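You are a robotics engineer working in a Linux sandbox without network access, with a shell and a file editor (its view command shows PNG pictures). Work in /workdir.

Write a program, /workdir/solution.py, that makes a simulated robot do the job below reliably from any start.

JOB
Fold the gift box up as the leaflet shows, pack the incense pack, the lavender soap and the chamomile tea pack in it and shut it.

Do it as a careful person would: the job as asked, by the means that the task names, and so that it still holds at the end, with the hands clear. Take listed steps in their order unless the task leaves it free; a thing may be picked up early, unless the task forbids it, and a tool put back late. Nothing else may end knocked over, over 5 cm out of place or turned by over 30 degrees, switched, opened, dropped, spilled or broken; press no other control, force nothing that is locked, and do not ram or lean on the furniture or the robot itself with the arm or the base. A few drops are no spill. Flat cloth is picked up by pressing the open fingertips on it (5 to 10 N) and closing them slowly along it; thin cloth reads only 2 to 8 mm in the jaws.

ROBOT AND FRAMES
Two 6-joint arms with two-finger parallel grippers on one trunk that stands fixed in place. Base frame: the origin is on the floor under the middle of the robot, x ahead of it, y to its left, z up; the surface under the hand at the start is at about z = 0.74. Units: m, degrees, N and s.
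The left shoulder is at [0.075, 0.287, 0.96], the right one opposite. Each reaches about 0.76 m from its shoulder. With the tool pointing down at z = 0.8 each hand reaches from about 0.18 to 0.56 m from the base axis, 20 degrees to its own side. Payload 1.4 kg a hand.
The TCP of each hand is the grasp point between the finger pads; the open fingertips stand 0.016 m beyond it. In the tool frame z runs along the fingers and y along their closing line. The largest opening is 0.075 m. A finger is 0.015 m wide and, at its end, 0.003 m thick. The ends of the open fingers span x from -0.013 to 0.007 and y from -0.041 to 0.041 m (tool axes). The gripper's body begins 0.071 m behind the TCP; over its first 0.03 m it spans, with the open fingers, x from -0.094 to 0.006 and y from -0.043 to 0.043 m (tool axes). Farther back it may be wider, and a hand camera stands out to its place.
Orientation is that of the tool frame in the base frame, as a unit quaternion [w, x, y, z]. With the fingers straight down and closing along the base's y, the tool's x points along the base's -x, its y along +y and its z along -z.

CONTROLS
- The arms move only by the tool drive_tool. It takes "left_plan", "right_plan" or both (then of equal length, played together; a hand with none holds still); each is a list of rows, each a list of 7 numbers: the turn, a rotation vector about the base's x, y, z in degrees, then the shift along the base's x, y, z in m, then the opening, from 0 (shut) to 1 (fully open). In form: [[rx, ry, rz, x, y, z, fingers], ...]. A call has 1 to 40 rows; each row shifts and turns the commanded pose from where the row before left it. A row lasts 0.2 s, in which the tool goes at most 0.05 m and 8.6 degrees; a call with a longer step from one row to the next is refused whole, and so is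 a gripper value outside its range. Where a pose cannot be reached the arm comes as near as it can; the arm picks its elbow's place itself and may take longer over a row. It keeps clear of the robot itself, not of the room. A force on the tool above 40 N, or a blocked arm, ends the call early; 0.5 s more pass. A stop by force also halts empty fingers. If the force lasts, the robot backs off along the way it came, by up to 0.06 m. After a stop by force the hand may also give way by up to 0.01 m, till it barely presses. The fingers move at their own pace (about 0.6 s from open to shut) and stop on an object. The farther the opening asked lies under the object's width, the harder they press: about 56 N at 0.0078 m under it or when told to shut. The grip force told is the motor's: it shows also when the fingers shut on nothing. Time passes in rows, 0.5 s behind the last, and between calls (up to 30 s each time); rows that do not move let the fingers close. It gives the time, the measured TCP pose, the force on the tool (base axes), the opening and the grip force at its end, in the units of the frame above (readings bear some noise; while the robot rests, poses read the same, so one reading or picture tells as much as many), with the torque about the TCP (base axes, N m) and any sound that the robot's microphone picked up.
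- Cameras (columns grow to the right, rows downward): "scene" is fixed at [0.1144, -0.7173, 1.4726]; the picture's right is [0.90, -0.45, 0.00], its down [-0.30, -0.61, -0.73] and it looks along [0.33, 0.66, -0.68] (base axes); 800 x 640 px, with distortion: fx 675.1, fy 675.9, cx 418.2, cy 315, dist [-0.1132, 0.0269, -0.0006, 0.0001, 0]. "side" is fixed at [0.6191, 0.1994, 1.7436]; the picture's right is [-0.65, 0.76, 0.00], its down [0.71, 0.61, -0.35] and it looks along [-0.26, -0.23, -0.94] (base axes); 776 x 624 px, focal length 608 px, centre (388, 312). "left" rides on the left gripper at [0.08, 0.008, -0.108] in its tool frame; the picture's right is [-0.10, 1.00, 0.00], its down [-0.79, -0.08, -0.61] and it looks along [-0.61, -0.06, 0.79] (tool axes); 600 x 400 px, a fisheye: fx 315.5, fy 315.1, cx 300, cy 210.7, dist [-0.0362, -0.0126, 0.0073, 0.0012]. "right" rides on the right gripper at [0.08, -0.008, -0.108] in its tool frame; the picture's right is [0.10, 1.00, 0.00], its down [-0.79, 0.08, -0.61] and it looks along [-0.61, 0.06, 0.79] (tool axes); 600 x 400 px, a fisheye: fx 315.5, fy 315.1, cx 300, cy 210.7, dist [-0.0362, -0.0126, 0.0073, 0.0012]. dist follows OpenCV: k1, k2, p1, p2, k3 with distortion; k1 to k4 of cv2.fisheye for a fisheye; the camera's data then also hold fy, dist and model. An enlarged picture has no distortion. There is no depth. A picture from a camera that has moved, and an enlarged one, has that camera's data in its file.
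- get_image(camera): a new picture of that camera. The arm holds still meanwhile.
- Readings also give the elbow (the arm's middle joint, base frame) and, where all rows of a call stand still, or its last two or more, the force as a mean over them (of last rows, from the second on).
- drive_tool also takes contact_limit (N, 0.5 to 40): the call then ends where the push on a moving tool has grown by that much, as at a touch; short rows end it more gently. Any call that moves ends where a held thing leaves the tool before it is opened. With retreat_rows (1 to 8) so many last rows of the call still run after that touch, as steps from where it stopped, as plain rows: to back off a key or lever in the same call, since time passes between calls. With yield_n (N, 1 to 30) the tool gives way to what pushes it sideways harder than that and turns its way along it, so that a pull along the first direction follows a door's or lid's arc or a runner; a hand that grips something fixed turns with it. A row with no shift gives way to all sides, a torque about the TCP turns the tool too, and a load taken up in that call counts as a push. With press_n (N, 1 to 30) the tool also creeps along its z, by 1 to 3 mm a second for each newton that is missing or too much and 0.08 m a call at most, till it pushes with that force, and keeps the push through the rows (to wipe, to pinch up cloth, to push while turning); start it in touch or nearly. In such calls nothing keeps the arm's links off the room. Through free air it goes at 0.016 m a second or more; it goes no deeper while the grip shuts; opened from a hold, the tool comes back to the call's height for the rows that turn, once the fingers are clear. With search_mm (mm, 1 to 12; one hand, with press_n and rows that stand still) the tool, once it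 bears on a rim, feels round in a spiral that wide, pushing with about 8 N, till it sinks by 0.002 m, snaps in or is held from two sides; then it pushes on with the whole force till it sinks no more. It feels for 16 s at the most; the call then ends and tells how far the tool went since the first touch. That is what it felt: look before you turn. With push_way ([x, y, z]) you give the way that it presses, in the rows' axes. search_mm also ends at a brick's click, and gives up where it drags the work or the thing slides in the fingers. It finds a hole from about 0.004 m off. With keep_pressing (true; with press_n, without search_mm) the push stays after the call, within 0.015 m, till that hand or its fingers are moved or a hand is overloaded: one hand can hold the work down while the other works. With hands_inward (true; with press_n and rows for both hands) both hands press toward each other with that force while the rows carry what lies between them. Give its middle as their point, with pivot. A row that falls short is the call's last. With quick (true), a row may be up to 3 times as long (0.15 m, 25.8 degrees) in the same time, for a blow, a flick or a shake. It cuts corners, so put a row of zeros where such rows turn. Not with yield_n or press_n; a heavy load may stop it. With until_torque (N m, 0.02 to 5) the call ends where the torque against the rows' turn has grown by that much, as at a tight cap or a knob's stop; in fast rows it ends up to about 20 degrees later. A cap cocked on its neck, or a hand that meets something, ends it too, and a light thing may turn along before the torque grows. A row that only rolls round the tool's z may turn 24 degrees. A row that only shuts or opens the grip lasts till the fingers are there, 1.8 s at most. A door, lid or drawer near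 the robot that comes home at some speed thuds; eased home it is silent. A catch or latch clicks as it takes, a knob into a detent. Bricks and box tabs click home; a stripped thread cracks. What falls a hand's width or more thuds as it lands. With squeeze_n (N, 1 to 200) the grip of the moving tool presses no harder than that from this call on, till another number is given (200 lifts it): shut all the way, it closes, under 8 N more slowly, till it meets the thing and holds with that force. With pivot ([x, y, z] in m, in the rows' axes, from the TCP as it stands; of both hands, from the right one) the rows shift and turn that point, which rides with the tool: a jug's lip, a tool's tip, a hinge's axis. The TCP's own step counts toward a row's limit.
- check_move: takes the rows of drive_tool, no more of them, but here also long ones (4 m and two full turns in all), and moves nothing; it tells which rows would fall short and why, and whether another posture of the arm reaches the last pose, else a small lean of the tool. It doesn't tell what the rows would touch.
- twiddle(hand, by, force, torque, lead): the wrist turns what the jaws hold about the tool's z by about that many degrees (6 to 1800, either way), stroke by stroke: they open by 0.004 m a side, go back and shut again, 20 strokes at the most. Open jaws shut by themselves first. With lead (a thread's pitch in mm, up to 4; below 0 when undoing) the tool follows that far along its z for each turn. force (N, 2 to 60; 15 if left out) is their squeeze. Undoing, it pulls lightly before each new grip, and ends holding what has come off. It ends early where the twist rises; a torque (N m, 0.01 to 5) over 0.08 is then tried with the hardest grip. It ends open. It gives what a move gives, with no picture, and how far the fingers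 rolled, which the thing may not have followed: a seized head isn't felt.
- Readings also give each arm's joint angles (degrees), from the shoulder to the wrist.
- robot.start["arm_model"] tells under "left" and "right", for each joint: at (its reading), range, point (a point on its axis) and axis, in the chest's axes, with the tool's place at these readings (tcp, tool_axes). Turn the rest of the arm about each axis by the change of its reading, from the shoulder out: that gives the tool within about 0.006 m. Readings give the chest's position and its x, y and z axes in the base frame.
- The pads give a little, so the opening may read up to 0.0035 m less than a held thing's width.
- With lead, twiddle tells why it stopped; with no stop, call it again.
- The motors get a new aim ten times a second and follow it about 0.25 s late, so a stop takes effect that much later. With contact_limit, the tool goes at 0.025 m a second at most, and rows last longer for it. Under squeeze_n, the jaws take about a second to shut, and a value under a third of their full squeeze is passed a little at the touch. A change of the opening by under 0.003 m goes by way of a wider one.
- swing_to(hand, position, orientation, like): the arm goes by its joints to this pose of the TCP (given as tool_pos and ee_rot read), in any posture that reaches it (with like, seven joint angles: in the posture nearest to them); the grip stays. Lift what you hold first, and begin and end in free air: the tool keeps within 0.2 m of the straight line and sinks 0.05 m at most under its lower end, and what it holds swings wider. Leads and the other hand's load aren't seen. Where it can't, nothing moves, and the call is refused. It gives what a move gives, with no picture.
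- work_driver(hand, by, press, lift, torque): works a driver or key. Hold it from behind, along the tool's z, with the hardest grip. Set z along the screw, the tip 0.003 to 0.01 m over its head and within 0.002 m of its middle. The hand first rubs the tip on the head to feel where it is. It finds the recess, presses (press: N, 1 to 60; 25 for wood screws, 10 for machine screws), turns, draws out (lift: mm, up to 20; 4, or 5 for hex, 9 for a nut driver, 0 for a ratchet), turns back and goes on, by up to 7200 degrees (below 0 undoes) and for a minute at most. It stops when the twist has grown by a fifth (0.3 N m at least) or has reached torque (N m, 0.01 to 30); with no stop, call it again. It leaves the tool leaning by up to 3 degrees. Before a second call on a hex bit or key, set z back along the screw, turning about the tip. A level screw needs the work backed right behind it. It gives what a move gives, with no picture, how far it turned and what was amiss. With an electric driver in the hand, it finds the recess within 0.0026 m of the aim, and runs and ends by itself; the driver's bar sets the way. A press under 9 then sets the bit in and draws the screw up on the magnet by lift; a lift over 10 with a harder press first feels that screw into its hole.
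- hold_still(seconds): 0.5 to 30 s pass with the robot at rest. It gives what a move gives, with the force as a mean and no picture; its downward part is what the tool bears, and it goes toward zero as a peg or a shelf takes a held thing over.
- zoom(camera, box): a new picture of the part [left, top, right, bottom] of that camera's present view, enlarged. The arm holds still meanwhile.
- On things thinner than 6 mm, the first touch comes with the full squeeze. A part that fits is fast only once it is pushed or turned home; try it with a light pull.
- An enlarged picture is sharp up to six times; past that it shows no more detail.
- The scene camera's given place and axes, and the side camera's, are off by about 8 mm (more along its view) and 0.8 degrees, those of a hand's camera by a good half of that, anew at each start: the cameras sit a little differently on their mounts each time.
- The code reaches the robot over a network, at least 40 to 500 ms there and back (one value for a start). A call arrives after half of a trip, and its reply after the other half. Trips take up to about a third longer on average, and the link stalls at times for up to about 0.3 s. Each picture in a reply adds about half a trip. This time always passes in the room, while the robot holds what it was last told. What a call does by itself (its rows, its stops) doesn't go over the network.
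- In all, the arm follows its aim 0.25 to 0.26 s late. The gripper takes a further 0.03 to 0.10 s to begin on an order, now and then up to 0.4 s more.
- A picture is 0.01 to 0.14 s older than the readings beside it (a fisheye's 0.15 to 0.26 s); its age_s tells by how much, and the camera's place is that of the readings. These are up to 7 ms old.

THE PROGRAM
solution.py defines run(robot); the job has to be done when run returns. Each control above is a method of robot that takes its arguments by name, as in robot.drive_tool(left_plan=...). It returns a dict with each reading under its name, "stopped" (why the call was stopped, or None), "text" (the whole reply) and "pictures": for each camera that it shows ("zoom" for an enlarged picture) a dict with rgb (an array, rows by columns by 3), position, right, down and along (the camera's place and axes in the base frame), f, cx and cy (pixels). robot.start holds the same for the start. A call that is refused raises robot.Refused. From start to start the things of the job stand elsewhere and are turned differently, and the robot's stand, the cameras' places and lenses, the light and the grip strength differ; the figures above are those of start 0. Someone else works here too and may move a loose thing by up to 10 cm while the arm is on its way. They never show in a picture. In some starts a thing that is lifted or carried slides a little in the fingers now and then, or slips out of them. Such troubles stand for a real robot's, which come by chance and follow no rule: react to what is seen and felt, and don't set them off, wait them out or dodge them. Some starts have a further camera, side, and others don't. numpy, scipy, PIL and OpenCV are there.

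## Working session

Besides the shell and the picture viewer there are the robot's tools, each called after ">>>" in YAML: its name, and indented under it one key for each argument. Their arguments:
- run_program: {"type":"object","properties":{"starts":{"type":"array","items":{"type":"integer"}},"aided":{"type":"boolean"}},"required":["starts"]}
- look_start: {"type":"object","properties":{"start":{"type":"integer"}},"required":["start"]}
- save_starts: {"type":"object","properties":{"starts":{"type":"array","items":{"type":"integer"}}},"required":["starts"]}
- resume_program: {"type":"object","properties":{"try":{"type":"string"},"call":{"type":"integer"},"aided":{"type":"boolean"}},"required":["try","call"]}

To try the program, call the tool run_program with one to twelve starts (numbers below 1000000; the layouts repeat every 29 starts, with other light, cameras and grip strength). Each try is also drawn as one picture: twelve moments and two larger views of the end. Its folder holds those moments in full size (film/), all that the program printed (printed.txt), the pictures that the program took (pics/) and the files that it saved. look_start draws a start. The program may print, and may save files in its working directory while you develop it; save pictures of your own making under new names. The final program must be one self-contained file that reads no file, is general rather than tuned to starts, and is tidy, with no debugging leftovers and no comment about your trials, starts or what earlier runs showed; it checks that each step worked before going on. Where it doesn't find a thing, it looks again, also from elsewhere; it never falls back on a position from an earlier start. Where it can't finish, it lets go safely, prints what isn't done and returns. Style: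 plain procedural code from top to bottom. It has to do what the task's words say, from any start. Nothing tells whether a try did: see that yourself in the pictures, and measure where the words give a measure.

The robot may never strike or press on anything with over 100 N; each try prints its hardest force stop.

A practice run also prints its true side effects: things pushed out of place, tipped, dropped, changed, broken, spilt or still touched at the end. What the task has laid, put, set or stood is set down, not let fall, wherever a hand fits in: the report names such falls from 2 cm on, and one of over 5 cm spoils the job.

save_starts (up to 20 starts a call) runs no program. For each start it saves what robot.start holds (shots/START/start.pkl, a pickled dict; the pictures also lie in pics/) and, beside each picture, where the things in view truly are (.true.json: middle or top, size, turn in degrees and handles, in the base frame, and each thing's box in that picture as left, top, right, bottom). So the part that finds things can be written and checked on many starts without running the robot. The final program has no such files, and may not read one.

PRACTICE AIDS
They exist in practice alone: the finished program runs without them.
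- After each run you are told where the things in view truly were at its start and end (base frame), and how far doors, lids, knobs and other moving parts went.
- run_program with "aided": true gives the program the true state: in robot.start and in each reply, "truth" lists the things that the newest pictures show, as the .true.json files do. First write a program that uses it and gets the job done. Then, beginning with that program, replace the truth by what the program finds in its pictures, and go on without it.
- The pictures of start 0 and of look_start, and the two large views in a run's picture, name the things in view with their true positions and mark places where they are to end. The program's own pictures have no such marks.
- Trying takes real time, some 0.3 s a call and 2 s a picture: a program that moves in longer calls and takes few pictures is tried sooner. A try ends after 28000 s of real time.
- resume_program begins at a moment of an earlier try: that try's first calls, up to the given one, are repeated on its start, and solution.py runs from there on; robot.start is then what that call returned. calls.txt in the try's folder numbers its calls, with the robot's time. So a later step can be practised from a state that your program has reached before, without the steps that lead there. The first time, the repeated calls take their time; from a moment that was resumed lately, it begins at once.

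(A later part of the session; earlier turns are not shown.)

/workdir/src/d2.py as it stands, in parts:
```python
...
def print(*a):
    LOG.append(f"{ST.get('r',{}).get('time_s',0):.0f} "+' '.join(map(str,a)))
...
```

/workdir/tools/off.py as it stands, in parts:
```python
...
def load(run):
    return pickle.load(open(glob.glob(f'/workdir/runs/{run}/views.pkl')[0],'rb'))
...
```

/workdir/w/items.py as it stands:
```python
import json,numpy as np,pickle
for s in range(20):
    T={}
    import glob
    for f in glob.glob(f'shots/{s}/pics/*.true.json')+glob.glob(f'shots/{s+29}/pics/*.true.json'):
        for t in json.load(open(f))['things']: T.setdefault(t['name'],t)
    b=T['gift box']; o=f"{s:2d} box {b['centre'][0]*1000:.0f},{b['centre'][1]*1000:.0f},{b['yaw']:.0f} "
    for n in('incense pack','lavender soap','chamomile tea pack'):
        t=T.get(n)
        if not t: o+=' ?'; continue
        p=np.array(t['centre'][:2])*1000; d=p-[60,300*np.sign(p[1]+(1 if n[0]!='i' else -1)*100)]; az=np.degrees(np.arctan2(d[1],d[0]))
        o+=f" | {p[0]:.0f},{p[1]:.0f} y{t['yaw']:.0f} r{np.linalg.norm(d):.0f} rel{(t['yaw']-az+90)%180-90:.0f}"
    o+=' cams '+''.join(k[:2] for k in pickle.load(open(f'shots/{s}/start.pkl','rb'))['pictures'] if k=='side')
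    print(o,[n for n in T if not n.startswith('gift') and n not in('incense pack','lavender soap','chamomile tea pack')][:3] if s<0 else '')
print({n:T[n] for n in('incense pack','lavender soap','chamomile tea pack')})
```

```bash
cd /workdir; cat w/e1.py; cat tools/dry2.py; cat tools/off.py; ls runs | tail -12; python3 w/items.py
```

```text
exec(open('/workdir/tools/off.py').read())
for s in (0,2,6,7,10,11):
    L=load(f'058_start{s}')
    for h in SIDE:
        E=[]
        for d in L[5:]:
            if d['h']==h and 'fit' in d and d['fit']['count']>55 and d['pose']:
                f=d['fit']; B=turn(d['pose'][1]*Z); o=np.r_[d['pose'][0][:2],TABLE]
                R=B@f['axes']@d['mount'][1].T; p=o+B@f['eye']-R@d['mount'][0]; p0,R0,_=d['read']
                E.append(np.r_[p-p0,turn_of(R0.T@R),turn_of(R@R0.T),R0.T@(p-p0)])
        E=np.array(E); m=np.median(E,0); sd=E.std(0)
        print(s,h[0],len(E),'p',m[:3],sd[:3],'ptool',m[9:11],sd[9:11],'Rtool',m[3:6],sd[3:6],'Rbase',sd[6:9])
# dry run of fin/ : python3 tools/dry2.py START [skip]   (skip = leave out the folding steps)
import sys,pickle,json,glob,inspect
sys.path.insert(0,'/workdir/tools')
import col
from col import np,Rot,aik,placed,dist,PLATE,SG
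s=int(sys.argv[1]); d=pickle.load(open(f'/workdir/shots/{s}/start.pkl','rb')); SKIP='skip' in sys.argv; ATT='retry' in sys.argv
T={}
for f in glob.glob(f'/workdir/shots/{s}/pics/*.true.json')+glob.glob(f'/workdir/shots/{s+29}/pics/*.true.json'):
    for t in json.load(open(f))['things']: T.setdefault(t['name'],t)
ns={}; exec(''.join(l for f in sorted(glob.glob('/workdir/fin/[1-6]*.py')) for l in open(f) if not l.rstrip().endswith('#D')),ns)
link,box,arms,items,NS=ns['link'],ns['box'],ns['arms'],ns['items'],ns['SimpleNamespace']
def where(): return '/'.join(f'{f.function}:{f.lineno-OFF.get(f.function,0)}' if i<0 else f.function for i,f in enumerate(inspect.stack()[::-1]) if f.filename=='<string>' and f.function not in('run','carry_out','drive','call','move','go','<module>'))
OFF={}
def stack(): return {f.function:f.frame.f_locals for f in inspect.stack(0)}
TRUE={n:[np.array(T[n]['centre'])*1000,T[n]['yaw']] for n in ns['ITEMS'] if n in T}
def boxparts():
    out=[]
    for n,(R,t) in ns['panel_frames'](box.angles).items():
        if n and n!='floor':
            P=np.array([(*p,z) for p in ns['PANELS'][n][3] for z in(-1.4,1.4)])
            out.append((col.Part(((P@R.T+t)@box.axes.T+box.origin)*[1,link.mirror,1]/1000,n),np.zeros(3),np.eye(3)))
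    return out
class Fake:
    class Refused(Exception): pass
    start=d; n=0; rows=0
    def __init__(s):
        s.P={h:[np.array(d[h+'_tool_pos']),Rot.from_quat(np.array(d[h+'_ee_rot'])[[1,2,3,0]]).as_matrix(),1.] for h in SG}; s.w={h:75 for h in SG}
    def reply(s):
        r=dict(d); r['text']='time_s'; r['stopped']=None
        for h,(p,R,g) in s.P.items():
            r[h+'_tool_pos']=list(p); r[h+'_ee_rot']=list(Rot.from_matrix(R).as_quat()[[3,0,1,2]]); r[h+'_grip_width']=s.w[h]/1000
        if stack().get('touch',{}).get('dx')==6 and 'nudge' in stack(): r[ns['real']('right')+'_tool_pos'][2]+=.003
        return r
    def drive_tool(s,**kw):
        s.n+=1; n=len(kw.get('left_plan',kw.get('right_plan'))); wa=(1,);wp=(1,);wj=(999,);wt=(1,); wb=(1,); s.rows+=n+3; S=stack()
        for i in range(n):
            A={}
            for h in SG:
                P=s.P[h]
                if h+'_plan' in kw:
                    r=kw[h+'_plan'][i]; assert np.linalg.norm(r[:3])<=8.6 and np.linalg.norm(r[3:6])<=.05 and 0<=r[6]<=1,r
                    P[0]=P[0]+r[3:6]; P[1]=Rot.from_rotvec(np.radians(r[:3])).as_matrix()@P[1]
                    if r[6]>0: s.w[h]=r[6]*75
                    elif P[2]>0: s.w[h]=0 if 'jaws' not in S else 32 if 'pinch_ear' in S else ns['ITEMS'][S['pick_up']['name']][1] if 'pick_up' in S else 8.7 if S.keys()&{'roll_front_wall','seat_tabs','carry_box','shut_lid'} else 2
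                    P[2]=r[6]
                p=P[0].copy(); low=min((p+P[1]@[x,y*s.w[h]/75,.016])[2] for x in(.0065,-.0055) for y in(.0375,-.0375)); p[2]+=max(0,.74-low)
                q,m=aik(h,p,P[1]); wj=min(wj,(round(m),h,i,q.round().astype(int).tolist())); A[h]=placed(h,q,s.w[h]/1000,2)
                wp=min(wp,dist(A[h],PLATE)+(h,i))
                wt=min(wt,min(((a.V@R.T+p)[:,2].min()-.74,a.name,h,i) for a,p,R in A[h] if a.name[0]!='f' or a.name[-1] in'23'))
            wa=min(wa,dist(A['left'],A['right'])+(i,))
            if S.keys()&{'pack','travel','let_go','survey'} and hasattr(box,'angles') and len(box.angles)>3:
                if i==0: BP=boxparts()
                for h in SG:
                    if h+'_plan' in kw:
                        L=list(A[h])
                        if 'pack' in S and s.P[h][2]==0 and 'start' in S['pack']:
                            g=S['pack']['grasp']; it=items[S['pack']['name']]; M=ns['reflection']()
                            Q=(ns['cuboid'](ns['ITEMS'][S['pack']['name']],it.centre,it.yaw)-g.p)@g.R*[1,link.mirror,1]/1000
                            L.append((col.Part(Q,'item'),s.P[h][0],s.P[h][1]))
                        wb=min(wb,dist(L,BP)+(h,i))
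        msg=''
        if wj[0]<3: msg+=f' joints {wj}'
        if wa[0]<.015: msg+=f' arms {wa[0]*1000:.0f} {wa[1:]}'
        if wp[0]<.010: msg+=f' plate {wp[0]*1000:.0f} {wp[1:]}'
        if wt[0]<.005: msg+=f' table {wt[0]*1000:.0f} {wt[1:]}'
        if wb[0]<(.004 if 'put_down' in S else .015): msg+=f' box {wb[0]*1000:.0f} {wb[1:]}'
        if msg: print(' ',s.n,f'/{n}',where(),msg)
        return s.reply()
    def __getattr__(s,k):
        def f(**kw):
            s.n+=1; return s.reply()
        return f
def check(c,msg):
    if not c and (stack().keys()&{'best_grasp','parking_place'} or 'well' in msg or 'slide' in msg): print('  CHECK',where(),msg); raise ns['Mishap'](msg)
def mir(n):
    c,y=TRUE[n]; return NS(centre=c*[1,link.mirror,1],yaw=y*link.mirror,quality=1)
def find_box(views,yaws,*a):
    if 'find_blank' in stack():
        b=T['gift box']; ns['place_box'](b['centre'][0]*1000,b['centre'][1]*1000*link.mirror,b['yaw'] if link.mirror>0 else 180-b['yaw'])
def look(hand,free=None,*a,**k):
    S=stack()
    for n in free or {}: box.angles.setdefault(n,0)
    if 'look_at_front' in S: box.angles.setdefault('front',0)
_pd=ns['put_down']
def put_down(hand,name,pose):
    _pd(hand,name,pose); p=ns['to_base'](pose); c=ns['tip_of'](p); c[2]=750
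    TRUE[name]=[c*[1,link.mirror,1],ns['heading'](np.cross(p.R[:,1],[0,0,-1]))*link.mirror]; print('  put',name[:7],hand,c.round(),round(TRUE[name][1]))
_bg=ns['best_grasp']
ns.update(check=check,find_box=find_box,look=look,picture=lambda h:NS(colours={k:np.ones((2,2),np.float32) for k in ns['COLOURS']},hidden=np.zeros((2,2))),pixels=lambda v,P:np.zeros((len(P),2)),
  spot_item=lambda v,n,give=0:mir(n),calibrate_mount=lambda v,m,w:m,put_down=put_down)
_co=ns['carry_out']
def carry_out(title,step,*a):
    if SKIP and step.__name__ not in('find_blank','park','pack','fold_side','set_box_down') or SKIP and a==(-1,): return True
    if SKIP and step.__name__=='fold_side': ns['drag_box'](345,-100,14,10); ns['let_go'](); box.angles={**{k+s:88 for k in('side','ear','rear','wing') for s in'+-'},**ns['ROLLED'],'back':23,'lid':16,'flap':73}; ns['place_box'](372,-30,0); return True
    if SKIP and step.__name__=='set_box_down': return True
    link.attempt=0
    try:
        if ATT and step.__name__!='find_blank': link.attempt=1; ns['start_afresh'](step)
        step(*a)
    except ns['Mishap'] as e: print('  FAILED',title,e)
    return True
ns['carry_out']=carry_out
f=Fake(); print('start',s); ns['run'](f); print('  calls',f.n,'rows',f.rows)
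# offline helpers: load model+vision, make views from saved pictures
import pickle,json,glob,time,sys
exec(open('/workdir/fin/1_model.py').read()); exec(open('/workdir/fin/2_vision.py').read())
link.note=lambda *a:None
np.set_printoptions(precision=1,suppress=True,linewidth=200)
def mkview(cam,p,R,mount,width,cast=None):
    rgb=cv2.GaussianBlur(cam['rgb'].astype(np.float32),(0,0),.7)
    c=colour_cast(rgb) if cast is None else cast
    v=SimpleNamespace(rgb=(rgb*np.exp([-c[0],0,-c[1]])).astype(np.float32),dist=cam['dist'],focal=np.array([cam['f'],cam['fy']]),centre=np.array([cam['cx'],cam['cy']]),eye=p+R@mount[0],axes=R@mount[1],tool=p)
    v.hidden=own_hand(v,mount,width); v.colours=sort_colours(v); v.evidence=card_evidence(v); return v
def startview(st,h):
    cam=st['pictures'][h]; w,x,y,z=st[h+'_ee_rot']; R=Rotation.from_quat([x,y,z,w]).as_matrix(); p=np.array(st[h+'_tool_pos'])*1000
    A=Rotation.from_matrix(np.array([cam['right'],cam['down'],cam['along']]).T).as_matrix()
    return mkview(cam,p,R,(R.T@(np.array(cam['position'])*1000-p),R.T@A),75)
def load(run):
    return pickle.load(open(glob.glob(f'/workdir/runs/{run}/views.pkl')[0],'rb'))
def remake(d):
    v=SimpleNamespace(**d['view']); v.rgb=v.rgb.astype(np.float32)+.5
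    v.hidden=own_hand(v,d['mount'],d['width']); v.colours=sort_colours(v); v.evidence=card_evidence(v); return v
def overlay(d,v=None):
    v=v or remake(d); im=np.clip(v.rgb*1.3,0,255).astype(np.uint8).copy()
    if 'fit' in d:
        f=d['fit']; B=v.axes@f['axes'].T
        for rim in panel_rims(f['angles']): cv2.polylines(im,[(16*pixels(v,rim@B.T+v.eye-B@f['eye'])).astype(np.int32)],True,(0,255,255),1,cv2.LINE_AA,4)
    return im
def sheet(ims,cols=2,out='/workdir/v/a.jpg'):
    ims=list(ims); ims+=[ims[0]*0]*(-len(ims)%cols)
    cv2.imwrite(out,np.vstack([np.hstack(ims[i:i+cols]) for i in range(0,len(ims),cols)])[...,::-1])
056_start63
056_start92
057_start13
057_start5
058_start0
058_start10
058_start11
058_start2
058_start4
058_start6
058_start7
058_start8
 0 box 364,-56,33  | 469,-406 y24 r423 rel39 | 507,303 y108 r447 rel-72 | 577,122 y-52 r547 rel-33 cams si 
 1 box 319,-168,20  | 575,-393 y175 r523 rel5 | 322,242 y-42 r268 rel-30 | 468,146 y41 r436 rel62 cams si 
 2 box 264,-24,17  | 617,-342 y22 r559 rel26 | 484,299 y-2 r424 rel-2 | 359,354 y-130 r304 rel40 cams si 
 3 box 325,-16,-16  | 434,-300 y123 r374 rel-57 | 629,373 y83 r574 rel76 | 529,240 y-53 r473 rel-46 cams si 
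 4 box 412,-119,-22  | 607,-142 y90 r569 rel74 | 522,397 y76 r472 rel64 | 395,322 y87 r336 rel83 cams si 
 5 box 361,-39,6  | 547,-284 y-116 r487 rel62 | 608,240 y-173 r551 rel13 | 499,307 y-33 r439 rel-34 cams si 
 6 box 309,-69,22  | 638,-322 y168 r578 rel-10 | 229,347 y-73 r175 rel-89 | 466,374 y-74 r413 rel-84 cams si 
 7 box 430,-194,16  | 512,-454 y154 r478 rel-7 | 605,142 y-29 r567 rel-13 | 438,267 y171 r379 rel-4 cams si 
 8 box 466,-63,0  | 674,-307 y-110 r614 rel71 | 602,245 y-53 r545 rel-47 | 407,349 y97 r350 rel89 cams si 
 9 box 417,-185,21  | 468,-439 y4 r431 rel23 | 438,322 y-64 r379 rel-67 | 597,279 y-81 r537 rel-79 cams si 
10 box 324,-172,-29  | 411,-492 y-139 r400 rel70 | 524,140 y-47 r491 rel-28 | 401,219 y104 r350 rel-63 cams si 
11 box 332,-84,17  | 399,-343 y145 r342 rel-28 | 586,15 y48 r598 rel76 | 542,390 y51 r490 rel40 cams si 
12 box 454,-124,23  | 463,-372 y-160 r409 rel30 | 352,222 y-178 r302 rel17 | 461,258 y-82 r403 rel-76 cams si 
13 box 481,-50,163  | 616,-328 y11 r557 rel14 | 322,289 y126 r262 rel-52 | 553,314 y-132 r493 rel46 cams si 
14 box 376,-25,38  | 407,-290 y-155 r347 rel23 | 623,206 y-23 r571 rel-14 | 477,365 y-57 r422 rel-66 cams si 
15 box 399,-129,33  | 585,-463 y164 r550 rel1 | 626,24 y8 r630 rel34 | 473,271 y-13 r414 rel-9 cams si 
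16 box 312,-115,15  | 343,-404 y60 r302 rel80 | 504,176 y2 r461 rel18 | 381,228 y117 r329 rel-50 cams si 
17 box 437,-92,13  | 551,-360 y59 r495 rel66 | 644,256 y103 r586 rel-73 | 477,294 y168 r417 rel-11 cams si 
18 box 306,-67,-17  | 473,-315 y50 r413 rel52 | 669,239 y-59 r612 rel-53 | 517,336 y136 r458 rel-49 cams si 
19 box 299,-202,-7  | 407,-483 y-87 r392 rel-59 | 550,-18 y-85 r584 rel-52 | 399,216 y176 r349 rel10 cams si 
{'incense pack': {'name': 'incense pack', 'centre': [0.407, -0.483, 0.75], 'size': [0.13, 0.03, 0.02], 'yaw': -87.0, 'tilt': 0, 'foot_top_z': [0.74, 0.76], 'box': [423, 61, 473, 136]}, 'lavender soap': {'name': 'lavender soap', 'centre': [0.55, -0.018, 0.75], 'size': [0.075, 0.046, 0.02], 'yaw': -85.0, 'tilt': 0, 'foot_top_z': [0.74, 0.76], 'box': [174, 293, 231, 358]}, 'chamomile tea pack': {'name': 'chamomile tea pack', 'centre': [0.399, 0.216, 0.75], 'size': [0.08, 0.05, 0.021], 'yaw': 176.0, 'tilt': 0, 'foot_top_z': [0.74, 0.761], 'box': [173, 509, 254, 581]}}
```

```bash
cd /workdir; cat runs/058_start0/log.txt | cut -c1-170
```

```text
0 == find the blank 0
11 find_box [7292, 7287, 7207, 7214] est 349,-69,33 true 364,-56,33
11 item#3 survey incense q0.69 at 436,-425,750,201 inbox -123,-345,10 err -33,-19,0,-3
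11 item#3 survey lavende q0.90 at 491,299,750,106 inbox 322,229,10 err -16,-4,0,-2
11 item#3 survey chamomi q0.73 at 559,103,750,127 inbox 270,28,10 err -18,-19,0,-1
27 look#4 l n147 b0.00 d -19,-7,-2 t -1,-2,3 est 349,-69,33 true 364,-56,33
30 contrast 20.6 [-1.8 -2.2]
30 contrast 25.3 [-5.8 -2.5]
30 look#6 l n120 b0.00 d -3,2,2 t 0,0,0 est 354,-57,31 true 364,-56,33
40 look#7 r n208 b0.00 d -5,5,1 t 0,-4,3 est 358,-58,31 true 364,-56,33
43 contrast 21.6 [ 1.5 -0.5]
43 contrast 23.3 [1.  0.5]
43 look#9 r n185 b0.00 d -1,0,0 t 1,0,0 est 368,-61,28 true 364,-56,33
48 == clear the incense pack out of the way 0
48 == clear the lavender soap out of the way 0
54 item#10 near lavende q0.86 at 506,300,748,106 inbox 291,254,8 err -1,-3,-2,-2
56 item#11 near lavende q0.93 at 507,302,748,106 inbox 293,255,8 err 0,-1,-2,-2
65 jaws l w46.0 tip 292,256,1 e 0,-1,1 F 0,0,0 | 
75 jaws l w56.1 tip 350,269,4 e -1,0,0 F -2,1,-1 | 
77 item#12 near lavende q0.86 at 549,339,749,4 inbox 347,268,9 err -2,-1,-1,-2
82 == clear the chamomile tea pack out of the way 0
87 item#13 near chamomi q0.69 at 573,123,752,126 inbox 267,66,12 err -4,1,2,-2
89 item#14 near chamomi q0.73 at 577,125,752,126 inbox 271,66,12 err 0,3,2,-2
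98 jaws l w48.8 tip 272,67,4 e 0,0,1 F -1,0,0 | 
109 jaws l w59.0 tip 273,377,9 e 0,0,1 F 0,-1,1 | 
110 item#15 near chamomi q0.77 at 434,399,747,16 inbox 274,375,7 err -1,-2,-3,-2
116 == fold the far side up 0
132 look#16 r n226 b0.00 d -25,6,2 t 1,-4,-7 est 345,-100,14 true 358,-92,26
141 look#17 r n201 b0.00 d -21,1,0 t 0,0,-7 est 345,-100,14 true 357,-92,26
150 look#18 r n203 b0.00 d -20,1,0 t 0,0,-6 est 345,-100,14 true 357,-92,25
158 look#19 r n199 b0.00 d -18,2,0 t 0,0,-6 est 345,-100,14 true 355,-94,25
166 look#20 r n199 b0.00 d -17,2,0 t 0,0,-6 est 345,-100,14 true 354,-94,24
175 look#21 r n199 b0.00 d -16,2,0 t 0,0,-5 est 345,-100,14 true 354,-94,24
183 look#22 r n199 b0.00 d -15,2,0 t 0,0,-5 est 345,-100,14 true 353,-94,24
191 look#23 r n201 b0.00 d -14,2,0 t 0,0,-5 est 345,-100,14 true 353,-94,24
200 look#24 r n198 b0.00 d -15,2,0 t 0,0,-5 est 345,-100,14 true 352,-95,24
208 look#25 r n201 b0.00 d -14,2,0 t 0,0,-5 est 345,-100,14 true 352,-95,24
208 !! the blank does not slide to its place
208 == fold the far side up 1
231 find_box [6260, 6253] est 336,-103,24 true 352,-95,24
237 look#30 r n195 b0.00 d -15,0,5 t -1,-4,5 est 336,-103,24 true 352,-95,24
254 look#31 r n196 b0.00 d -12,1,2 t 1,-4,-4 est 345,-100,14 true 351,-95,23
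260 look#32 l n109 b0.00 d 2,-8,0 t 1,-1,-3 side-0(0) side+0(0) est 353,-98,18 true 351,-95,23
270 look#33 r n81 b0.00 d -15,-11,1 t -1,0,0 est 353,-98,18 true 351,-95,23
274 look#34 r n70 b0.01 d 1,-2,0 t 0,0,0 est 364,-83,18 true 351,-95,23
281 down r w43.5 tip 121,-140,2 e 3,-2,10 F -1,0,5 | 
286 look#35 r n72 b0.01 d 0,2,0 t 0,0,0 est 364,-83,18 true 351,-95,23
292 down r w43.3 tip 115,-141,0 e 2,-1,8 F 1,0,3 | 
292 drop 2.38
294 jaws r w32.3 tip 117,-141,-1 e 4,-1,8 F -2,0,3 | 
301 look#36 l n89 b0.00 d 16,7,-2 t 0,0,-1 side-0(0) side+60(51) est 364,-83,18 true 347,-97,26
308 jaws l w2.5 tip 97,40,28 e -7,-1,9 F -1,1,4 | back2 side+63 ear+-5
309 jaws r w41.0 tip 113,-144,15 e 7,-4,6 F 0,0,0 | front-3 ear+-1
313 look#37 l n65 b0.01 d -1,0,1 t 1,-1,1 side+68(64) est 368,-81,18 true 346,-98,26
332 dwell l w2.3 tip 70,35,18 e 2,-6,11 F 0,0,4 | front-2 back6 side+147 rear+-27 ear+-27
339 jaws l w40.1 tip 92,42,29 e 0,0,1 F -2,1,2 | back0 side+88 rear+-13 ear+-12
341 look#38 l n93 b0.00 d -1,1,1 t -2,0,1 side-1(1) side+85(88) est 365,-100,0 true 364,-98,2
341 == fold the near side up 0
348 look#39 r n85 b0.00 d -14,11,0 t -1,0,1 est 365,-98,-1 true 364,-98,2
352 look#40 r n80 b0.00 d -1,-1,0 t 0,0,0 est 379,-112,-2 true 364,-98,2
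358 down r w43.4 tip -120,-138,4 e 1,0,5 F -2,-2,10 | 
363 look#41 r n85 b0.00 d 0,-1,0 t 1,0,0 est 379,-112,-2 true 364,-98,2
369 down r w43.2 tip -115,-141,1 e 1,-1,4 F -3,-1,7 | 
369 drop 2.84
371 jaws r w0.1 tip -108,-140,0 e 7,0,3 F 0,-1,4 | front0
371 !! the ear slid out of the fingers
371 == fold the near side up 1
394 find_box [6342, 6375] est 365,-129,-10 true 378,-117,-10
400 look#46 r n222 b0.00 d -14,-12,3 t 1,-2,5 est 365,-129,-10 true 378,-117,-10
419 look#47 r n185 b0.00 d 25,-5,1 t 3,-3,11 est 365,-100,3 true 345,-93,-3
428 look#48 r n190 b0.00 d 15,2,-2 t 1,0,6 est 365,-100,3 true 354,-101,1
436 look#49 r n188 b0.00 d 14,2,0 t 0,0,6 est 365,-100,3 true 354,-101,2
444 look#50 r n183 b0.00 d 13,3,0 t 0,0,6 est 365,-100,3 true 355,-101,2
453 look#51 r n185 b0.00 d 12,3,0 t 0,0,6 est 365,-100,3 true 355,-100,2
461 look#52 r n182 b0.00 d 12,2,0 t 0,0,5 est 365,-100,3 true 355,-100,2
469 look#53 r n182 b0.00 d 11,2,0 t 0,0,5 est 365,-100,3 true 355,-100,2
477 look#54 r n186 b0.00 d 11,2,0 t 0,0,5 est 365,-100,3 true 356,-100,3
485 look#55 r n184 b0.00 d 11,1,0 t 0,0,5 est 365,-100,3 true 356,-100,3
493 look#56 r n187 b0.00 d 11,2,0 t 0,0,5 est 365,-100,3 true 356,-100,3
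493 !! the blank does not slide to its place
493 == fold the near side up 2
515 find_box [9281, 9268] est 342,-112,3 true 356,-100,3
521 look#61 r n223 b0.00 d -15,-10,4 t 1,-3,6 est 342,-112,3 true 356,-100,3
538 look#62 r n211 b0.00 d 10,-2,1 t 3,-3,4 est 365,-100,3 true 355,-95,4
544 look#63 l n99 b0.00 d 6,7,2 t -1,-1,-2 side+85(87) side-0(0) est 358,-98,-1 true 355,-95,4
556 look#64 r n85 b0.00 d -13,11,2 t -1,-1,0 est 358,-98,-1 true 355,-95,4
560 look#65 r n82 b0.00 d 0,0,1 t 0,0,0 est 371,-109,0 true 355,-95,4
566 down r w42.5 tip -121,-138,3 e 2,-1,3 F -3,-2,11 | 
571 look#66 r n85 b0.00 d -1,0,0 t 0,0,0 est 371,-109,0 true 355,-95,4
575 down r w42.7 tip -114,-141,0 e 3,-1,2 F -1,-1,7 | 
575 drop 2.67
577 jaws r w31.9 tip -112,-141,0 e 6,-1,2 F -1,0,6 | 
584 look#67 l n79 b0.01 d 9,-8,-1 t 0,0,0 side+85(87) side-46(49) est 371,-109,0 true 357,-95,5
590 STOP stopped in row 3 (right hand): the held thing left the tool; the commanded 
591 jaws l w2.3 tip -108,38,27 e 7,-2,5 F 1,1,2 | side-73
593 jaws r w41.1 tip -116,-148,28 e -5,-2,6 F -1,-1,2 | 
597 look#68 l n36 b0.01 d -6,1,0 t 0,0,-1 side-75(73) est 353,-108,0 true 351,-97,5
616 dwell l w1.9 tip -63,31,22 e 6,-11,14 F 0,0,5 | side-148 ear--28 rear--28
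622 jaws l w39.9 tip -95,41,28 e -2,-1,2 F -1,1,1 | side-88 ear--12 rear--13
624 look#69 l n85 b0.01 d 4,-3,0 t 1,0,0 side+85(87) side-84(88) est 372,-105,13 true 366,-101,15
624 == fold the ears in 0
638 look#70 r n87 b0.00 d -1,2,1 t 2,1,2 side+84(87) side-85(88) ear+-15(-12) est 367,-104,13 true 367,-104,15
642 jaws r w1.8 tip 104,-121,33 e 1,-1,2 F -1,0,2 | back-2 ear+-16
657 dwell r w1.8 tip 71,-39,33 e 0,3,2 F 1,-1,1 | back0 side+91 ear+148
661 jaws r w24.2 tip 50,-81,34 e 1,1,3 F 0,0,1 | side+88 ear+85
666 look#71 r n59 b0.00 d -7,7,-1 t -1,0,0 side+84(88) side-85(88) ear--12(-12) est 367,-104,13 true 368,-104,15
671 jaws r w2.2 tip -96,-107,29 e 3,1,0 F -1,0,1 | side-89 ear-4
686 dwell r w2.2 tip -83,-54,32 e -6,-2,3 F 1,2,3 | side-93 ear-148 back-2
690 jaws r w23.7 tip -60,-79,30 e 2,2,1 F 0,0,0 | side-88 ear-86
696 look#72 r n119 b0.01 d 14,8,-6 t 2,3,0 side+84(88) side-85(88) rear--12(-13) est 367,-104,13 true 368,-106,15
701 jaws r w1.9 tip -98,111,29 e 1,2,0 F 0,0,1 | side-90
716 dwell r w1.9 tip -69,56,27 e 7,4,-2 F 2,1,-2 | side-86 rear-148
720 jaws r w24.3 tip -60,84,30 e 2,3,1 F -1,-1,0 | rear-86
734 look#73 l n62 b0.00 d 2,-3,0 t 1,-2,-1 side+85(88) side-84(86) rear+-14(-12) est 367,-104,13 true 370,-108,15
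738 jaws l w2.2 tip 101,120,30 e -2,-1,-1 F -1,2,1 | side+89 rear+-14
753 dwell l w2.2 tip 69,41,32 e -2,-1,1 F 0,0,2 | back0 rear+149
758 jaws l w24.2 tip 48,81,32 e -2,-1,1 F 0,1,0 | rear+85
765 == fold and lock the front wall 0
769 look#74 r n176 b0.00 d -13,-10,5 t -4,-4,-1 front-0(-1) top0(0) est 367,-104,13 true 369,-107,16
774 look#75 r n66 b0.02 d 5,-4,-1 t 2,2,0 side+86(88) side-85(86) est 383,-111,11 true 369,-107,16
779 jaws r w2.3 tip 93,-41,25 e 0,1,1 F -2,-1,0 | 
795 jaws r w39.8 tip 94,-41,25 e 1,1,1 F 1,0,-1 | front25 ear+87
801 look#76 r n161 b0.01 d -4,5,1 t -2,-3,0 front25(25) top0(1) est 377,-108,11 true 372,-108,16
810 look#77 r n123 b0.01 d -2,10,0 t 0,0,0 est 383,-112,11 true 378,-117,16
827 low r w33.1 tip 7,-65,4 e 7,11,10 F -5,1,7 | side-90 ear-90 front88 top96 inner54 ear+90
835 jaws r w8.9 tip 3,-77,4 e 3,1,1 F 1,0,0 | top74 inner106
836 jaws r w12.7 tip 3,-77,4 e 3,1,1 F 1,0,1 | top78 inner101
842 look#78 r n34 b0.02 d 0,1,1 t 1,0,0 est 383,-112,11 true 374,-122,16
848 >> heard: click, click
848 seat r w0.0 tip 2,-76,53 e 2,-1,14 F -1,-1,8 | top81 inner98
852 == raise the back wall 0
858 look#79 r n104 b0.01 d 10,2,3 t 0,-3,1 est 387,-123,11 true 374,-122,16
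865 jaws r w8.7 tip 0,-78,16 e 0,0,0 F 0,0,0 | 
886 look#80 l n94 b0.01 d 27,0,1 t 0,-2,-3 back18(16) lid-2(3) est 388,-118,7 true 384,-115,12
911 == fold the near wing 0
919 look#81 l n52 b0.08 d -6,4,0 t 0,2,-1 back48(16) lid17(17) wing--0(1) est 400,-125,15 true 394,-124,20
925 jaws l w1.8 tip -120,162,139 e -2,-2,-1 F 0,-1,0 | rear-88 back16 lid20 rear+88
941 dwell l w1.7 tip -62,156,147 e -3,3,2 F 1,0,3 | lid24 wing-153 flap-12
946 jaws l w24.0 tip -90,136,153 e -1,1,0 F 0,0,1 | lid16 wing-87 flap-1
947 == fold the far wing 0
952 look#82 l n59 b0.04 d 1,-15,-1 t 2,-1,1 back42(16) lid13(16) wing+0(1) est 385,-120,15 true 383,-120,21
958 jaws l w1.8 tip 118,184,124 e 0,1,-3 F 0,0,0 | 
974 dwell l w2.2 tip 61,173,130 e 2,1,-4 F 2,-2,-1 | front90 lid13 flap-17 wing+153
979 jaws l w23.7 tip 89,158,142 e 1,1,-3 F -1,0,-2 | flap-4 wing+89
980 == fold the flap 0
985 look#83 l n38 b0.09 d 5,2,1 t -2,-1,0 back41(16) lid13(13) flap0(-4) est 372,-115,0 true 371,-112,6
992 jaws l w2.1 tip -1,220,172 e -1,1,-1 F 0,1,0 | flap-1
1007 dwell l w2.1 tip -2,247,85 e -2,-1,-5 F 1,1,1 | lid15 flap124
1011 jaws l w24.0 tip 0,233,138 e 0,1,-2 F 1,0,-2 | flap74
1017 == set the box down for packing 0
1021 jaws r w13.9 tip 2,-79,18 e 2,-1,2 F -1,-1,0 | back21
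1023 jaws r w30.0 tip 2,-79,18 e 2,-1,2 F 0,0,1 | 
1029 look#84 r n64 b0.01 d 0,2,2 t 2,-2,2 est 372,-30,0 true 370,-30,5
1029 look#85 r n69 b0.01 d -1,2,0 t -1,0,0 back21(21) est 375,-34,-2 true 370,-30,5
1035 == pack the incense pack 0
1040 item#86 near incense q0.62 at 460,-408,745,18 inbox 97,-372,5 err -9,-2,-5,-6
1043 item#87 near incense q0.37 at 464,-339,747,25 inbox 98,-302,7 err 4,3,-3,-5
1046 item#88 near incense q0.51 at 446,-345,748,25 inbox 81,-309,8 err -14,-3,-2,-5
1048 item#89 near incense q0.55 at 456,-344,747,25 inbox 91,-307,7 err -4,-2,-3,-5
1057 jaws r w29.5 tip 92,-306,1 e 1,0,1 F 0,0,0 | 
1062 look#90 r n50 b0.00 d 9,-1,3 t 2,-2,-2 est 375,-34,-2 true 370,-30,5
1069 jaws r w39.1 tip 2,50,12 e 4,1,4 F -1,-1,1 | 
1073 jaws r w74.8 tip 0,49,76 e 2,0,-1 F 2,1,1 | 
1073 look#91 r n46 b0.00 d 3,0,-1 t 0,1,0 est 367,-33,0 true 370,-30,5
1073 item#92 near incense q0.53 at 371,17,753,0 inbox 4,50,13 err 2,-3,0,-6
1079 == pack the lavender soap 0
1083 item#93 near lavende q0.82 at 548,338,748,184 inbox 179,371,8 err -3,-2,-2,-2
1086 item#94 near lavende q0.92 at 550,339,749,4 inbox 181,372,9 err -1,-1,-1,-2
1094 jaws l w45.7 tip 183,372,2 e 0,2,-1 F 1,0,0 | 
1101 look#95 l n52 b0.02 d -4,0,-1 t 0,-1,-3 est 367,-33,0 true 370,-30,5
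1109 jaws l w55.7 tip 36,-19,7 e -2,2,1 F -2,2,1 | 
1112 jaws l w74.5 tip 36,-18,69 e -2,2,-7 F 2,-3,0 | 
1112 look#96 l n44 b0.03 d 0,1,0 t 0,0,0 est 371,-34,3 true 370,-30,5
1112 item#97 near lavende q0.77 at 406,-54,749,92 inbox 34,-22,9 err -1,-1,-4,-3
1120 == pack the chamomile tea pack 0
1123 item#98 near chamomi q0.77 at 433,398,746,16 inbox 83,428,6 err -2,-3,-4,-2
1126 item#99 near chamomi q0.81 at 434,400,748,15 inbox 84,430,8 err -1,-1,-2,-3
1133 jaws l w48.8 tip 83,430,0 e 0,2,-3 F 2,0,1 | 
1141 look#100 l n52 b0.02 d -1,-3,2 t 0,-1,0 est 371,-34,3 true 370,-30,5
1148 jaws l w59.0 tip -35,-20,8 e -1,1,0 F 0,0,1 | 
1152 jaws l w74.8 tip -35,-19,69 e -1,2,-9 F 0,-2,0 | 
1152 look#101 l n52 b0.02 d 1,-1,0 t 0,0,0 est 372,-31,3 true 370,-30,5
1152 item#102 near chamomi q0.37 at 337,-55,758,92 inbox -36,-22,18 err 1,2,5,-3
1159 == shut the lid 0
1163 look#103 r n65 b0.01 d 2,0,2 t 2,-2,4 est 372,-31,3 true 370,-30,5
1166 look#104 l n69 b0.02 d 21,1,1 t 1,-3,-3 back20(21) lid16(15) est 376,-36,-2 true 370,-30,5
1173 jaws r w9.2 tip 0,-77,36 e 0,1,0 F -1,-1,-1 | 
1186 60 l w0.0 tip 3,-12,111 e 3,0,3 F -1,2,1 | back90 lid59
1188 65 l w0.0 tip 3,-17,105 e 3,2,7 F -1,3,3 | lid62 flap84
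1190 70 l w0.0 tip 4,-22,95 e 4,0,6 F -1,2,3 | lid68 flap98
1193 75 l w0.0 tip 4,-25,88 e 4,0,8 F -1,3,4 | back88 lid74
1195 82 l w0.0 tip 5,-28,80 e 4,0,14 F -2,5,7 | back86 lid80
1197 87 l w0.0 tip 5,-29,77 e 5,0,20 F -2,6,10 | 
1200 out l w0.0 tip 6,-34,60 e 5,-5,13 F -1,1,4 | lid89 flap89
1217 press l w0.0 tip 6,-38,48 e 6,-4,11 F -2,3,4 | back90 lid92
1235 look#105 l n60 b0.06 d 33,6,-2 t 2,0,-3 back89(88) lid92(95) est 376,-36,-2 true 371,-45,4
1241 END 436 calls {'side-': 90, 'ear-': 90, 'front': 90, 'rear-': 89, 'top': 82, 'back': 88, 'inner': 97, 'lid': 95, 'wing-': 88, 'flap': 85, 'side+': 90, 'wing+': 89, '
```

```bash
cd /workdir; cut -c1-150 runs/058_start4/log.txt | head -60; echo; grep -n -A12 "fold and lock" runs/058_start6/log.txt | cut -c1-150 | head -50
```

```text
0 == find the blank 0
11 find_box [6540, 6529, 6274, 6285] est 421,-129,-23 true 412,-119,-22
11 item#3 survey incense q0.41 at 639,-161,750,92 inbox 213,58,10 err 32,-19,0,2
11 item#3 survey lavende q0.85 at 530,398,750,76 inbox -109,527,10 err 8,1,0,0
11 item#3 survey chamomi q0.76 at 402,321,750,88 inbox -197,405,10 err 7,-1,0,1
25 look#4 l n199 b0.00 d 16,7,-4 t 1,2,-2 est 421,-129,-23 true 412,-119,-22
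28 contrast 23.2 [-4.8  3.2]
28 contrast 35.4 [-4.8  2.8]
28 look#6 l n186 b0.00 d 0,-1,0 t 0,0,0 est 410,-130,-21 true 412,-119,-22
39 look#7 r n132 b0.00 d -2,-19,10 t 2,0,1 est 410,-129,-22 true 412,-119,-22
42 contrast 22.8 [-8.5  1.8]
42 contrast 23.0 [5.  2.8]
42 look#9 r n116 b0.00 d 6,8,-9 t 0,0,0 est 420,-113,-23 true 412,-119,-22
48 == clear the incense pack out of the way 0
53 item#10 near incense q0.13 at 604,-144,747,89 inbox 188,50,7 err -3,-2,-3,-1
56 item#11 near incense q0.39 at 606,-138,745,90 inbox 187,57,5 err -1,4,-5,0
61 !! a finger landed on something
61 == clear the incense pack out of the way 1
82 find_box [5687, 5687] est 413,-128,-24 true 412,-119,-22
82 item#15 survey incense q0.29 at 631,-150,750,91 inbox 208,69,10 err 24,-8,0,1
82 item#15 survey lavende q0.78 at 533,400,750,75 inbox -107,531,10 err 11,3,0,-1
82 item#15 survey chamomi q0.78 at 404,324,750,87 inbox -194,409,10 err 9,2,0,0
91 item#16 near incense q0.11 at 604,-178,748,90 inbox 195,33,8 err -3,-36,-2,0
94 item#17 near incense q0.32 at 606,-142,745,89 inbox 182,66,5 err -1,0,-5,-1
96 item#18 near incense q0.27 at 606,-154,744,89 inbox 187,56,4 err -1,-12,-6,-1
99 item#19 near incense q0.42 at 607,-140,746,90 inbox 181,68,6 err 0,2,-4,0
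105 !! a finger landed on something
105 == clear the incense pack out of the way 2
126 find_box [7930, 7935] est 415,-129,-24 true 412,-119,-22
126 item#23 survey incense q0.41 at 635,-163,750,91 inbox 215,57,10 err 28,-21,0,1
126 item#23 survey lavende q0.86 at 530,396,750,75 inbox -105,526,10 err 8,-1,0,-1
126 item#23 survey chamomi q0.81 at 402,316,750,88 inbox -191,402,10 err 7,-6,0,1
136 item#24 near incense q0.27 at 603,-158,750,89 inbox 184,49,10 err -4,-16,0,-1
139 item#25 near incense q0.41 at 606,-138,745,90 inbox 179,68,5 err -1,4,-5,0
141 item#26 near incense q0.24 at 605,-164,747,89 inbox 189,44,7 err -2,-22,-3,-1
144 item#27 near incense q0.40 at 607,-139,746,90 inbox 180,67,6 err 0,3,-4,0
150 !! a finger landed on something
150 == clear the incense pack out of the way 3
171 find_box [4886, 4887] est 411,-127,-24 true 412,-119,-22
171 item#31 survey incense q0.23 at 630,-153,750,93 inbox 210,66,10 err 23,-11,0,3
171 item#31 survey lavende q0.77 at 534,402,750,76 inbox -104,533,10 err 12,5,0,0
171 item#31 survey chamomi q0.65 at 405,327,750,87 inbox -192,412,10 err 10,5,0,0
180 item#32 near incense q0.25 at 604,-147,747,90 inbox 185,61,7 err -3,-5,-3,0
182 item#33 near incense q0.43 at 606,-135,742,91 inbox 181,72,2 err -1,7,-8,1
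188 !! a finger landed on something
188 == let go 0
197 END 56 calls {'side-': 0, 'rear-': 0, 'ear-': 0, 'back': 0, 'front': 0, 'top': 0, 'inner': 0, 'wing-': 0, 'side+': 0, 'lid': 0, 'rear+': 0, 'ear+'

116:508 == fold and lock the front wall 0
117-512 look#52 r n156 b0.01 d -9,7,0 t 2,1,-1 front1(-1) top-0(1) est 367,-104,13 true 373,-102,14
118-517 look#53 r n58 b0.01 d -2,1,1 t -3,-2,0 side+85(89) side-85(88) est 368,-100,16 true 373,-102,14
119-521 jaws r w2.1 tip 95,-42,27 e 2,0,3 F -1,0,0 | 
120-536 jaws r w40.2 tip 95,-44,27 e 3,-2,3 F -2,-1,1 | front28
121-542 look#54 r n139 b0.01 d -2,6,-1 t 3,2,-1 front29(28) top-0(1) est 370,-101,16 true 377,-106,15
122-550 look#55 r n111 b0.01 d -2,11,-1 t 0,0,0 est 371,-106,17 true 383,-115,15
123-566 low r w29.9 tip 9,-69,2 e 9,6,8 F 1,1,4 | front90 top98 inner57 ear+90 ear-90
124-573 jaws r w8.6 tip 5,-77,5 e 5,1,2 F 0,0,1 | top70 inner110
125-574 jaws r w12.5 tip 5,-78,5 e 5,0,2 F 0,0,1 | 
126-580 look#56 r n29 b0.03 d 0,2,2 t -1,0,0 est 371,-106,17 true 380,-118,15
127-584 seat r w0.1 tip 0,-75,54 e 3,1,16 F -1,0,8 | 
128-586 look#57 r n26 b0.04 d 1,0,0 t 0,0,0 est 378,-117,17 true 381,-118,15
--
133:599 == fold and lock the front wall 1
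134-620 find_box [4581, 4580] est 379,-120,15 true 380,-118,15
135-625 look#63 r n83 b0.00 d 0,-3,0 t 0,1,-2 est 379,-120,15 true 380,-118,15
136-629 look#64 r n107 b0.00 d 1,3,0 t 1,1,0 front90(90) top82(70) est 375,-115,17 true 380,-118,15
137-635 look#65 r n26 b0.06 d -1,1,0 t -1,0,1 est 375,-119,17 true 380,-118,15
138-639 seat r w0.0 tip 2,-75,54 e 5,0,17 F -1,0,9 | 
139-641 look#66 r n27 b0.04 d -1,-1,0 t -1,0,0 est 377,-119,16 true 380,-118,15
140-646 seat r w0.2 tip 35,-75,53 e 4,0,23 F -2,-2,12 | 
141-648 look#67 r n33 b0.03 d -1,-1,2 t 0,-1,0 est 378,-118,16 true 380,-118,15
142-654 seat r w0.1 tip -35,-76,55 e 4,0,23 F -3,-3,15 | 
143-655 !! the tabs did not click home
144:655 == fold and lock the front wall 2
145-672 find_box [6658, 6673] est 379,-119,15 true 380,-118,15
146-678 look#72 r n85 b0.00 d 1,-2,0 t 0,1,-2 est 379,-119,15 true 380,-118,15
147-682 look#73 r n109 b0.01 d 1,3,0 t 1,1,0 front91(90) top82(70) est 375,-116,17 true 380,-118,15
148-688 look#74 r n25 b0.07 d -2,1,1 t -1,0,0 est 375,-119,17 true 380,-118,15
149-692 seat r w0.0 tip 0,-76,54 e 4,-2,17 F -1,-2,10 | 
150-694 look#75 r n27 b0.04 d 0,-1,0 t -1,0,0 est 378,-120,16 true 380,-118,15
151-698 seat r w0.0 tip 35,-75,54 e 5,1,24 F -1,-1,10 | 
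152-701 look#76 r n31 b0.04 d -1,0,1 t 0,0,0 est 377,-119,17 true 380,-118,15
153-706 seat r w0.0 tip -35,-75,55 e 6,-1,24 F -5,-1,15 | 
154-708 == raise the back wall 0
155-714 look#77 r n84 b0.00 d 1,-2,0 t 0,1,0 est 378,-118,17 true 380,-118,15
156-720 jaws r w8.5 tip 4,-79,19 e 4,0,3 F 1,-1,0 | inner110
```

```bash
cd /workdir; sed -n '/set the box down/,$p' runs/058_start2/log.txt | cut -c1-150 | head -64; python3 w/e1.py
```

```text
687 == set the box down for packing 0
690 >> stops so far: 1, the hardest at 40 N
691 >> stops so far: 1, the hardest at 40 N
691 jaws r w13.6 tip 3,-79,18 e 3,-1,2 F 0,-1,0 | back22
693 >> stops so far: 1, the hardest at 40 N
693 jaws r w30.0 tip 1,-80,17 e 1,-2,1 F 0,-1,0 | 
694 >> stops so far: 1, the hardest at 40 N
699 >> stops so far: 1, the hardest at 40 N
699 look#53 r n42 b0.00 d -6,3,2 t 4,-2,-1 est 372,-30,0 true 378,-27,0
699 look#54 r n45 b0.00 d 0,0,0 t 0,0,0 back23(22) est 377,-31,1 true 378,-27,0
704 >> stops so far: 1, the hardest at 40 N
704 == pack the incense pack 0
708 >> stops so far: 1, the hardest at 40 N
708 item#55 near incense q0.75 at 612,-343,744,24 inbox 230,-316,4 err -5,-1,-6,2
711 >> stops so far: 1, the hardest at 40 N
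711 item#56 near incense q0.56 at 603,-348,746,203 inbox 220,-321,6 err -14,-6,-4,1
712 >> stops so far: 1, the hardest at 40 N
713 >> stops so far: 1, the hardest at 40 N
715 >> stops so far: 1, the hardest at 40 N
715 !! a finger landed on something
715 == pack the incense pack 1
716 >> stops so far: 1, the hardest at 40 N
718 >> stops so far: 1, the hardest at 40 N
722 >> stops so far: 1, the hardest at 40 N
725 >> stops so far: 1, the hardest at 40 N
729 >> stops so far: 1, the hardest at 40 N
731 >> stops so far: 1, the hardest at 40 N
731 find_box [3484, 3489] est 350,-34,-4 true 378,-27,0
731 item#60 survey incense q0.66 at 600,-344,750,24 inbox 269,-293,10 err -17,-2,0,2
731 item#60 survey lavende q0.79 at 472,361,750,10 inbox 95,402,10 err -20,-10,0,-2
731 item#60 survey chamomi q0.81 at 330,370,750,195 inbox -47,401,10 err -16,-5,0,-2
741 >> stops so far: 1, the hardest at 40 N
741 item#61 near incense q0.72 at 614,-343,743,203 inbox 283,-291,3 err -3,-1,-7,1
743 >> stops so far: 1, the hardest at 40 N
743 item#62 near incense q0.63 at 616,-343,743,22 inbox 285,-291,3 err -1,-1,-7,0
744 >> stops so far: 1, the hardest at 40 N
746 >> stops so far: 1, the hardest at 40 N
750 >> stops so far: 1, the hardest at 40 N
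750 jaws r w29.2 tip 288,-292,-2 e 6,-1,6 F 1,-1,0 | 
756 >> stops so far: 1, the hardest at 40 N
756 look#63 r n25 b0.04 d 14,-4,1 t 0,-1,0 est 350,-34,-4 true 330,-3,-12
757 >> stops so far: 1, the hardest at 40 N
758 >> stops so far: 1, the hardest at 40 N
760 >> stops so far: 1, the hardest at 40 N
762 >> stops so far: 1, the hardest at 40 N
762 jaws r w39.3 tip 1,49,9 e 4,0,5 F 0,-1,1 | 
763 >> stops so far: 1, the hardest at 40 N
764 >> stops so far: 1, the hardest at 40 N
764 jaws r w74.9 tip -1,46,71 e 2,-3,-4 F 1,-1,-1 | 
764 look#64 r n14 b0.04 d -4,0,0 t 0,0,0 est 336,-29,-4 true 330,-3,-12
764 item#65 near incense q0.65 at 333,15,754,-2 inbox -6,43,14 err -5,-10,1,2
770 >> stops so far: 1, the hardest at 40 N
770 == pack the lavender soap 0
774 >> stops so far: 1, the hardest at 40 N
774 item#66 near lavende q0.88 at 487,367,744,9 inbox 125,405,4 err -5,-4,-6,-3
777 >> stops so far: 1, the hardest at 40 N
777 item#67 near lavende q0.87 at 490,370,745,9 inbox 128,409,5 err -2,-1,-5,-3
778 >> stops so far: 1, the hardest at 40 N
780 >> stops so far: 1, the hardest at 40 N
783 >> stops so far: 1, the hardest at 40 N
783 jaws l w45.7 tip 127,409,-2 e 0,1,0 F -1,0,0 | 
791 >> stops so far: 1, the hardest at 40 N
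791 look#68 l n28 b0.06 d 10,0,-1 t 0,-1,10 est 336,-29,-4 true 329,-4,-11
792 >> stops so far: 1, the hardest at 40 N
0 l 13 p [-2.2 -0.9  0.1] [7.4 3.6 1. ] ptool [ 0.3 -2.1] [6.2 3.9] Rtool [-2.4 -0.7 -1.9] [0.9 1.3 0.6] Rbase [1.2 0.9 0.9]
0 r 47 p [1.4 2.6 1.9] [3.4 2.6 1.7] ptool [-2.6  0.6] [3.9 2.7] Rtool [-1.2 -3.6 -5.1] [1.7 1.7 0.6] Rbase [1.  0.8 0.6]
2 l 8 p [-6.  -5.9  1.6] [3.  3.4 1.7] ptool [-3.4 -6.1] [3.9 5.3] Rtool [-2.9 -1.8 -2.1] [1.4 1.9 0.5] Rbase [1.8 0.7 0.6]
2 r 21 p [ 0.5 -1.5  2.5] [2.6 3.6 1.3] ptool [-2.7 -0.1] [2.  2.5] Rtool [-2.9  0.3  2.1] [1.9 2.2 0.6] Rbase [0.9 0.9 0.5]
6 l 11 p [ 2.2  3.9 -1.3] [1.6 3.6 1.3] ptool [2.2 1.5] [3.6 2.8] Rtool [ 0.2  1.2 -0.1] [1.  0.4 0.8] Rbase [0.5 0.7 0.4]
6 r 34 p [ 1.4 -3.  -0.1] [2.3 2.1 0.5] ptool [-0.6  0.1] [2.8 2.8] Rtool [0.8 0.8 1.8] [0.5 1.5 0.4] Rbase [0.9 0.6 0.3]
7 l 10 p [ 4.1  8.  -3.4] [3.1 5.7 2.8] ptool [3.6 5.3] [8.3 5.7] Rtool [-1.8  2.5 -1. ] [2.  1.1 0.9] Rbase [0.9 1.  0.7]
7 r 26 p [1.2 0.8 1.8] [1.8 2.1 1.1] ptool [-2.1  0.7] [2.1 1.5] Rtool [-0.8 -1.5 -0.3] [0.9 0.8 0.4] Rbase [0.6 0.5 0.6]
10 l 1 p [ 1.7  6.5 -3. ] [0. 0. 0.] ptool [2.2 6.8] [0. 0.] Rtool [-2.4  1.  -1.9] [0. 0. 0.] Rbase [0. 0. 0.]
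10 r 45 p [0.9 1.3 0.5] [0.9 0.5 0.7] ptool [-1.4  0.8] [0.6 0.8] Rtool [ 0.3 -1.   3. ] [0.1 0.1 0.3] Rbase [0.4 0.1 0.3]
11 l 11 p [ 0.4  5.9 -2. ] [4.5 6.  2.4] ptool [5.1 0.2] [5.9 4.9] Rtool [-1.5  1.5 -3.8] [1.5 0.8 0.8] Rbase [0.6 0.6 0.7]
11 r 19 p [ 1.2 -3.7 -1.4] [1.8 4.  1. ] ptool [-0.6 -1.3] [3.5 3.3] Rtool [ 2.2  2.  -0.5] [1.8 1.2 0.6] Rbase [1.2 0.5 0.3]
```

```bash
cd /workdir; ls runs/058_start2 runs/058_start2/film; cat > w/t5.py <<'E'
exec(open('/workdir/tools/off.py').read())
L=load('058_start2')
for i in range(53,69): print(i,L[i]['h'],L[i]['t'],L[i]['pose'])
E
python3 w/t5.py; tools/V 058_start2 55 56 57 58 63 64
```

```text
runs/058_start2:
calls.txt
film
film.png
log.txt
pics
printed.txt
solution.py
views.pkl

runs/058_start2/film:
00_0s.png
01_49s.png
02_76s.png
03_119s.png
04_168s.png
05_212s.png
06_297s.png
07_373s.png
08_527s.png
09_729s.png
10_812s.png
11_946s.png
53 right 699.1 (array([378., -27., 741.]), 0.0)
54 right 699.1 (array([378., -27., 741.]), 0.0)
55 right 708.5 (array([378., -27., 741.]), 0.0)
56 right 710.6 (array([378., -27., 741.]), 0.0)
57 left 724.9 (array([378., -27., 741.]), 0.0)
58 right 724.9 (array([378., -27., 741.]), 0.0)
59 left 728.9 (array([378., -27., 741.]), 0.0)
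60 right 728.9 (array([378., -27., 741.]), 0.0)
61 right 740.6 (array([378., -27., 741.]), 0.0)
62 right 742.8 (array([378., -27., 741.]), 0.0)
63 right 755.6 (array([330.,  -3., 741.]), -12.0)
64 right 764.5 (array([330.,  -3., 741.]), -12.0)
65 right 764.5 (array([330.,  -3., 741.]), -12.0)
66 left 774.2 (array([330.,  -3., 741.]), -12.0)
67 left 776.7 (array([330.,  -3., 741.]), -12.0)
68 left 790.6 (array([329.,  -4., 741.]), -11.0)
```

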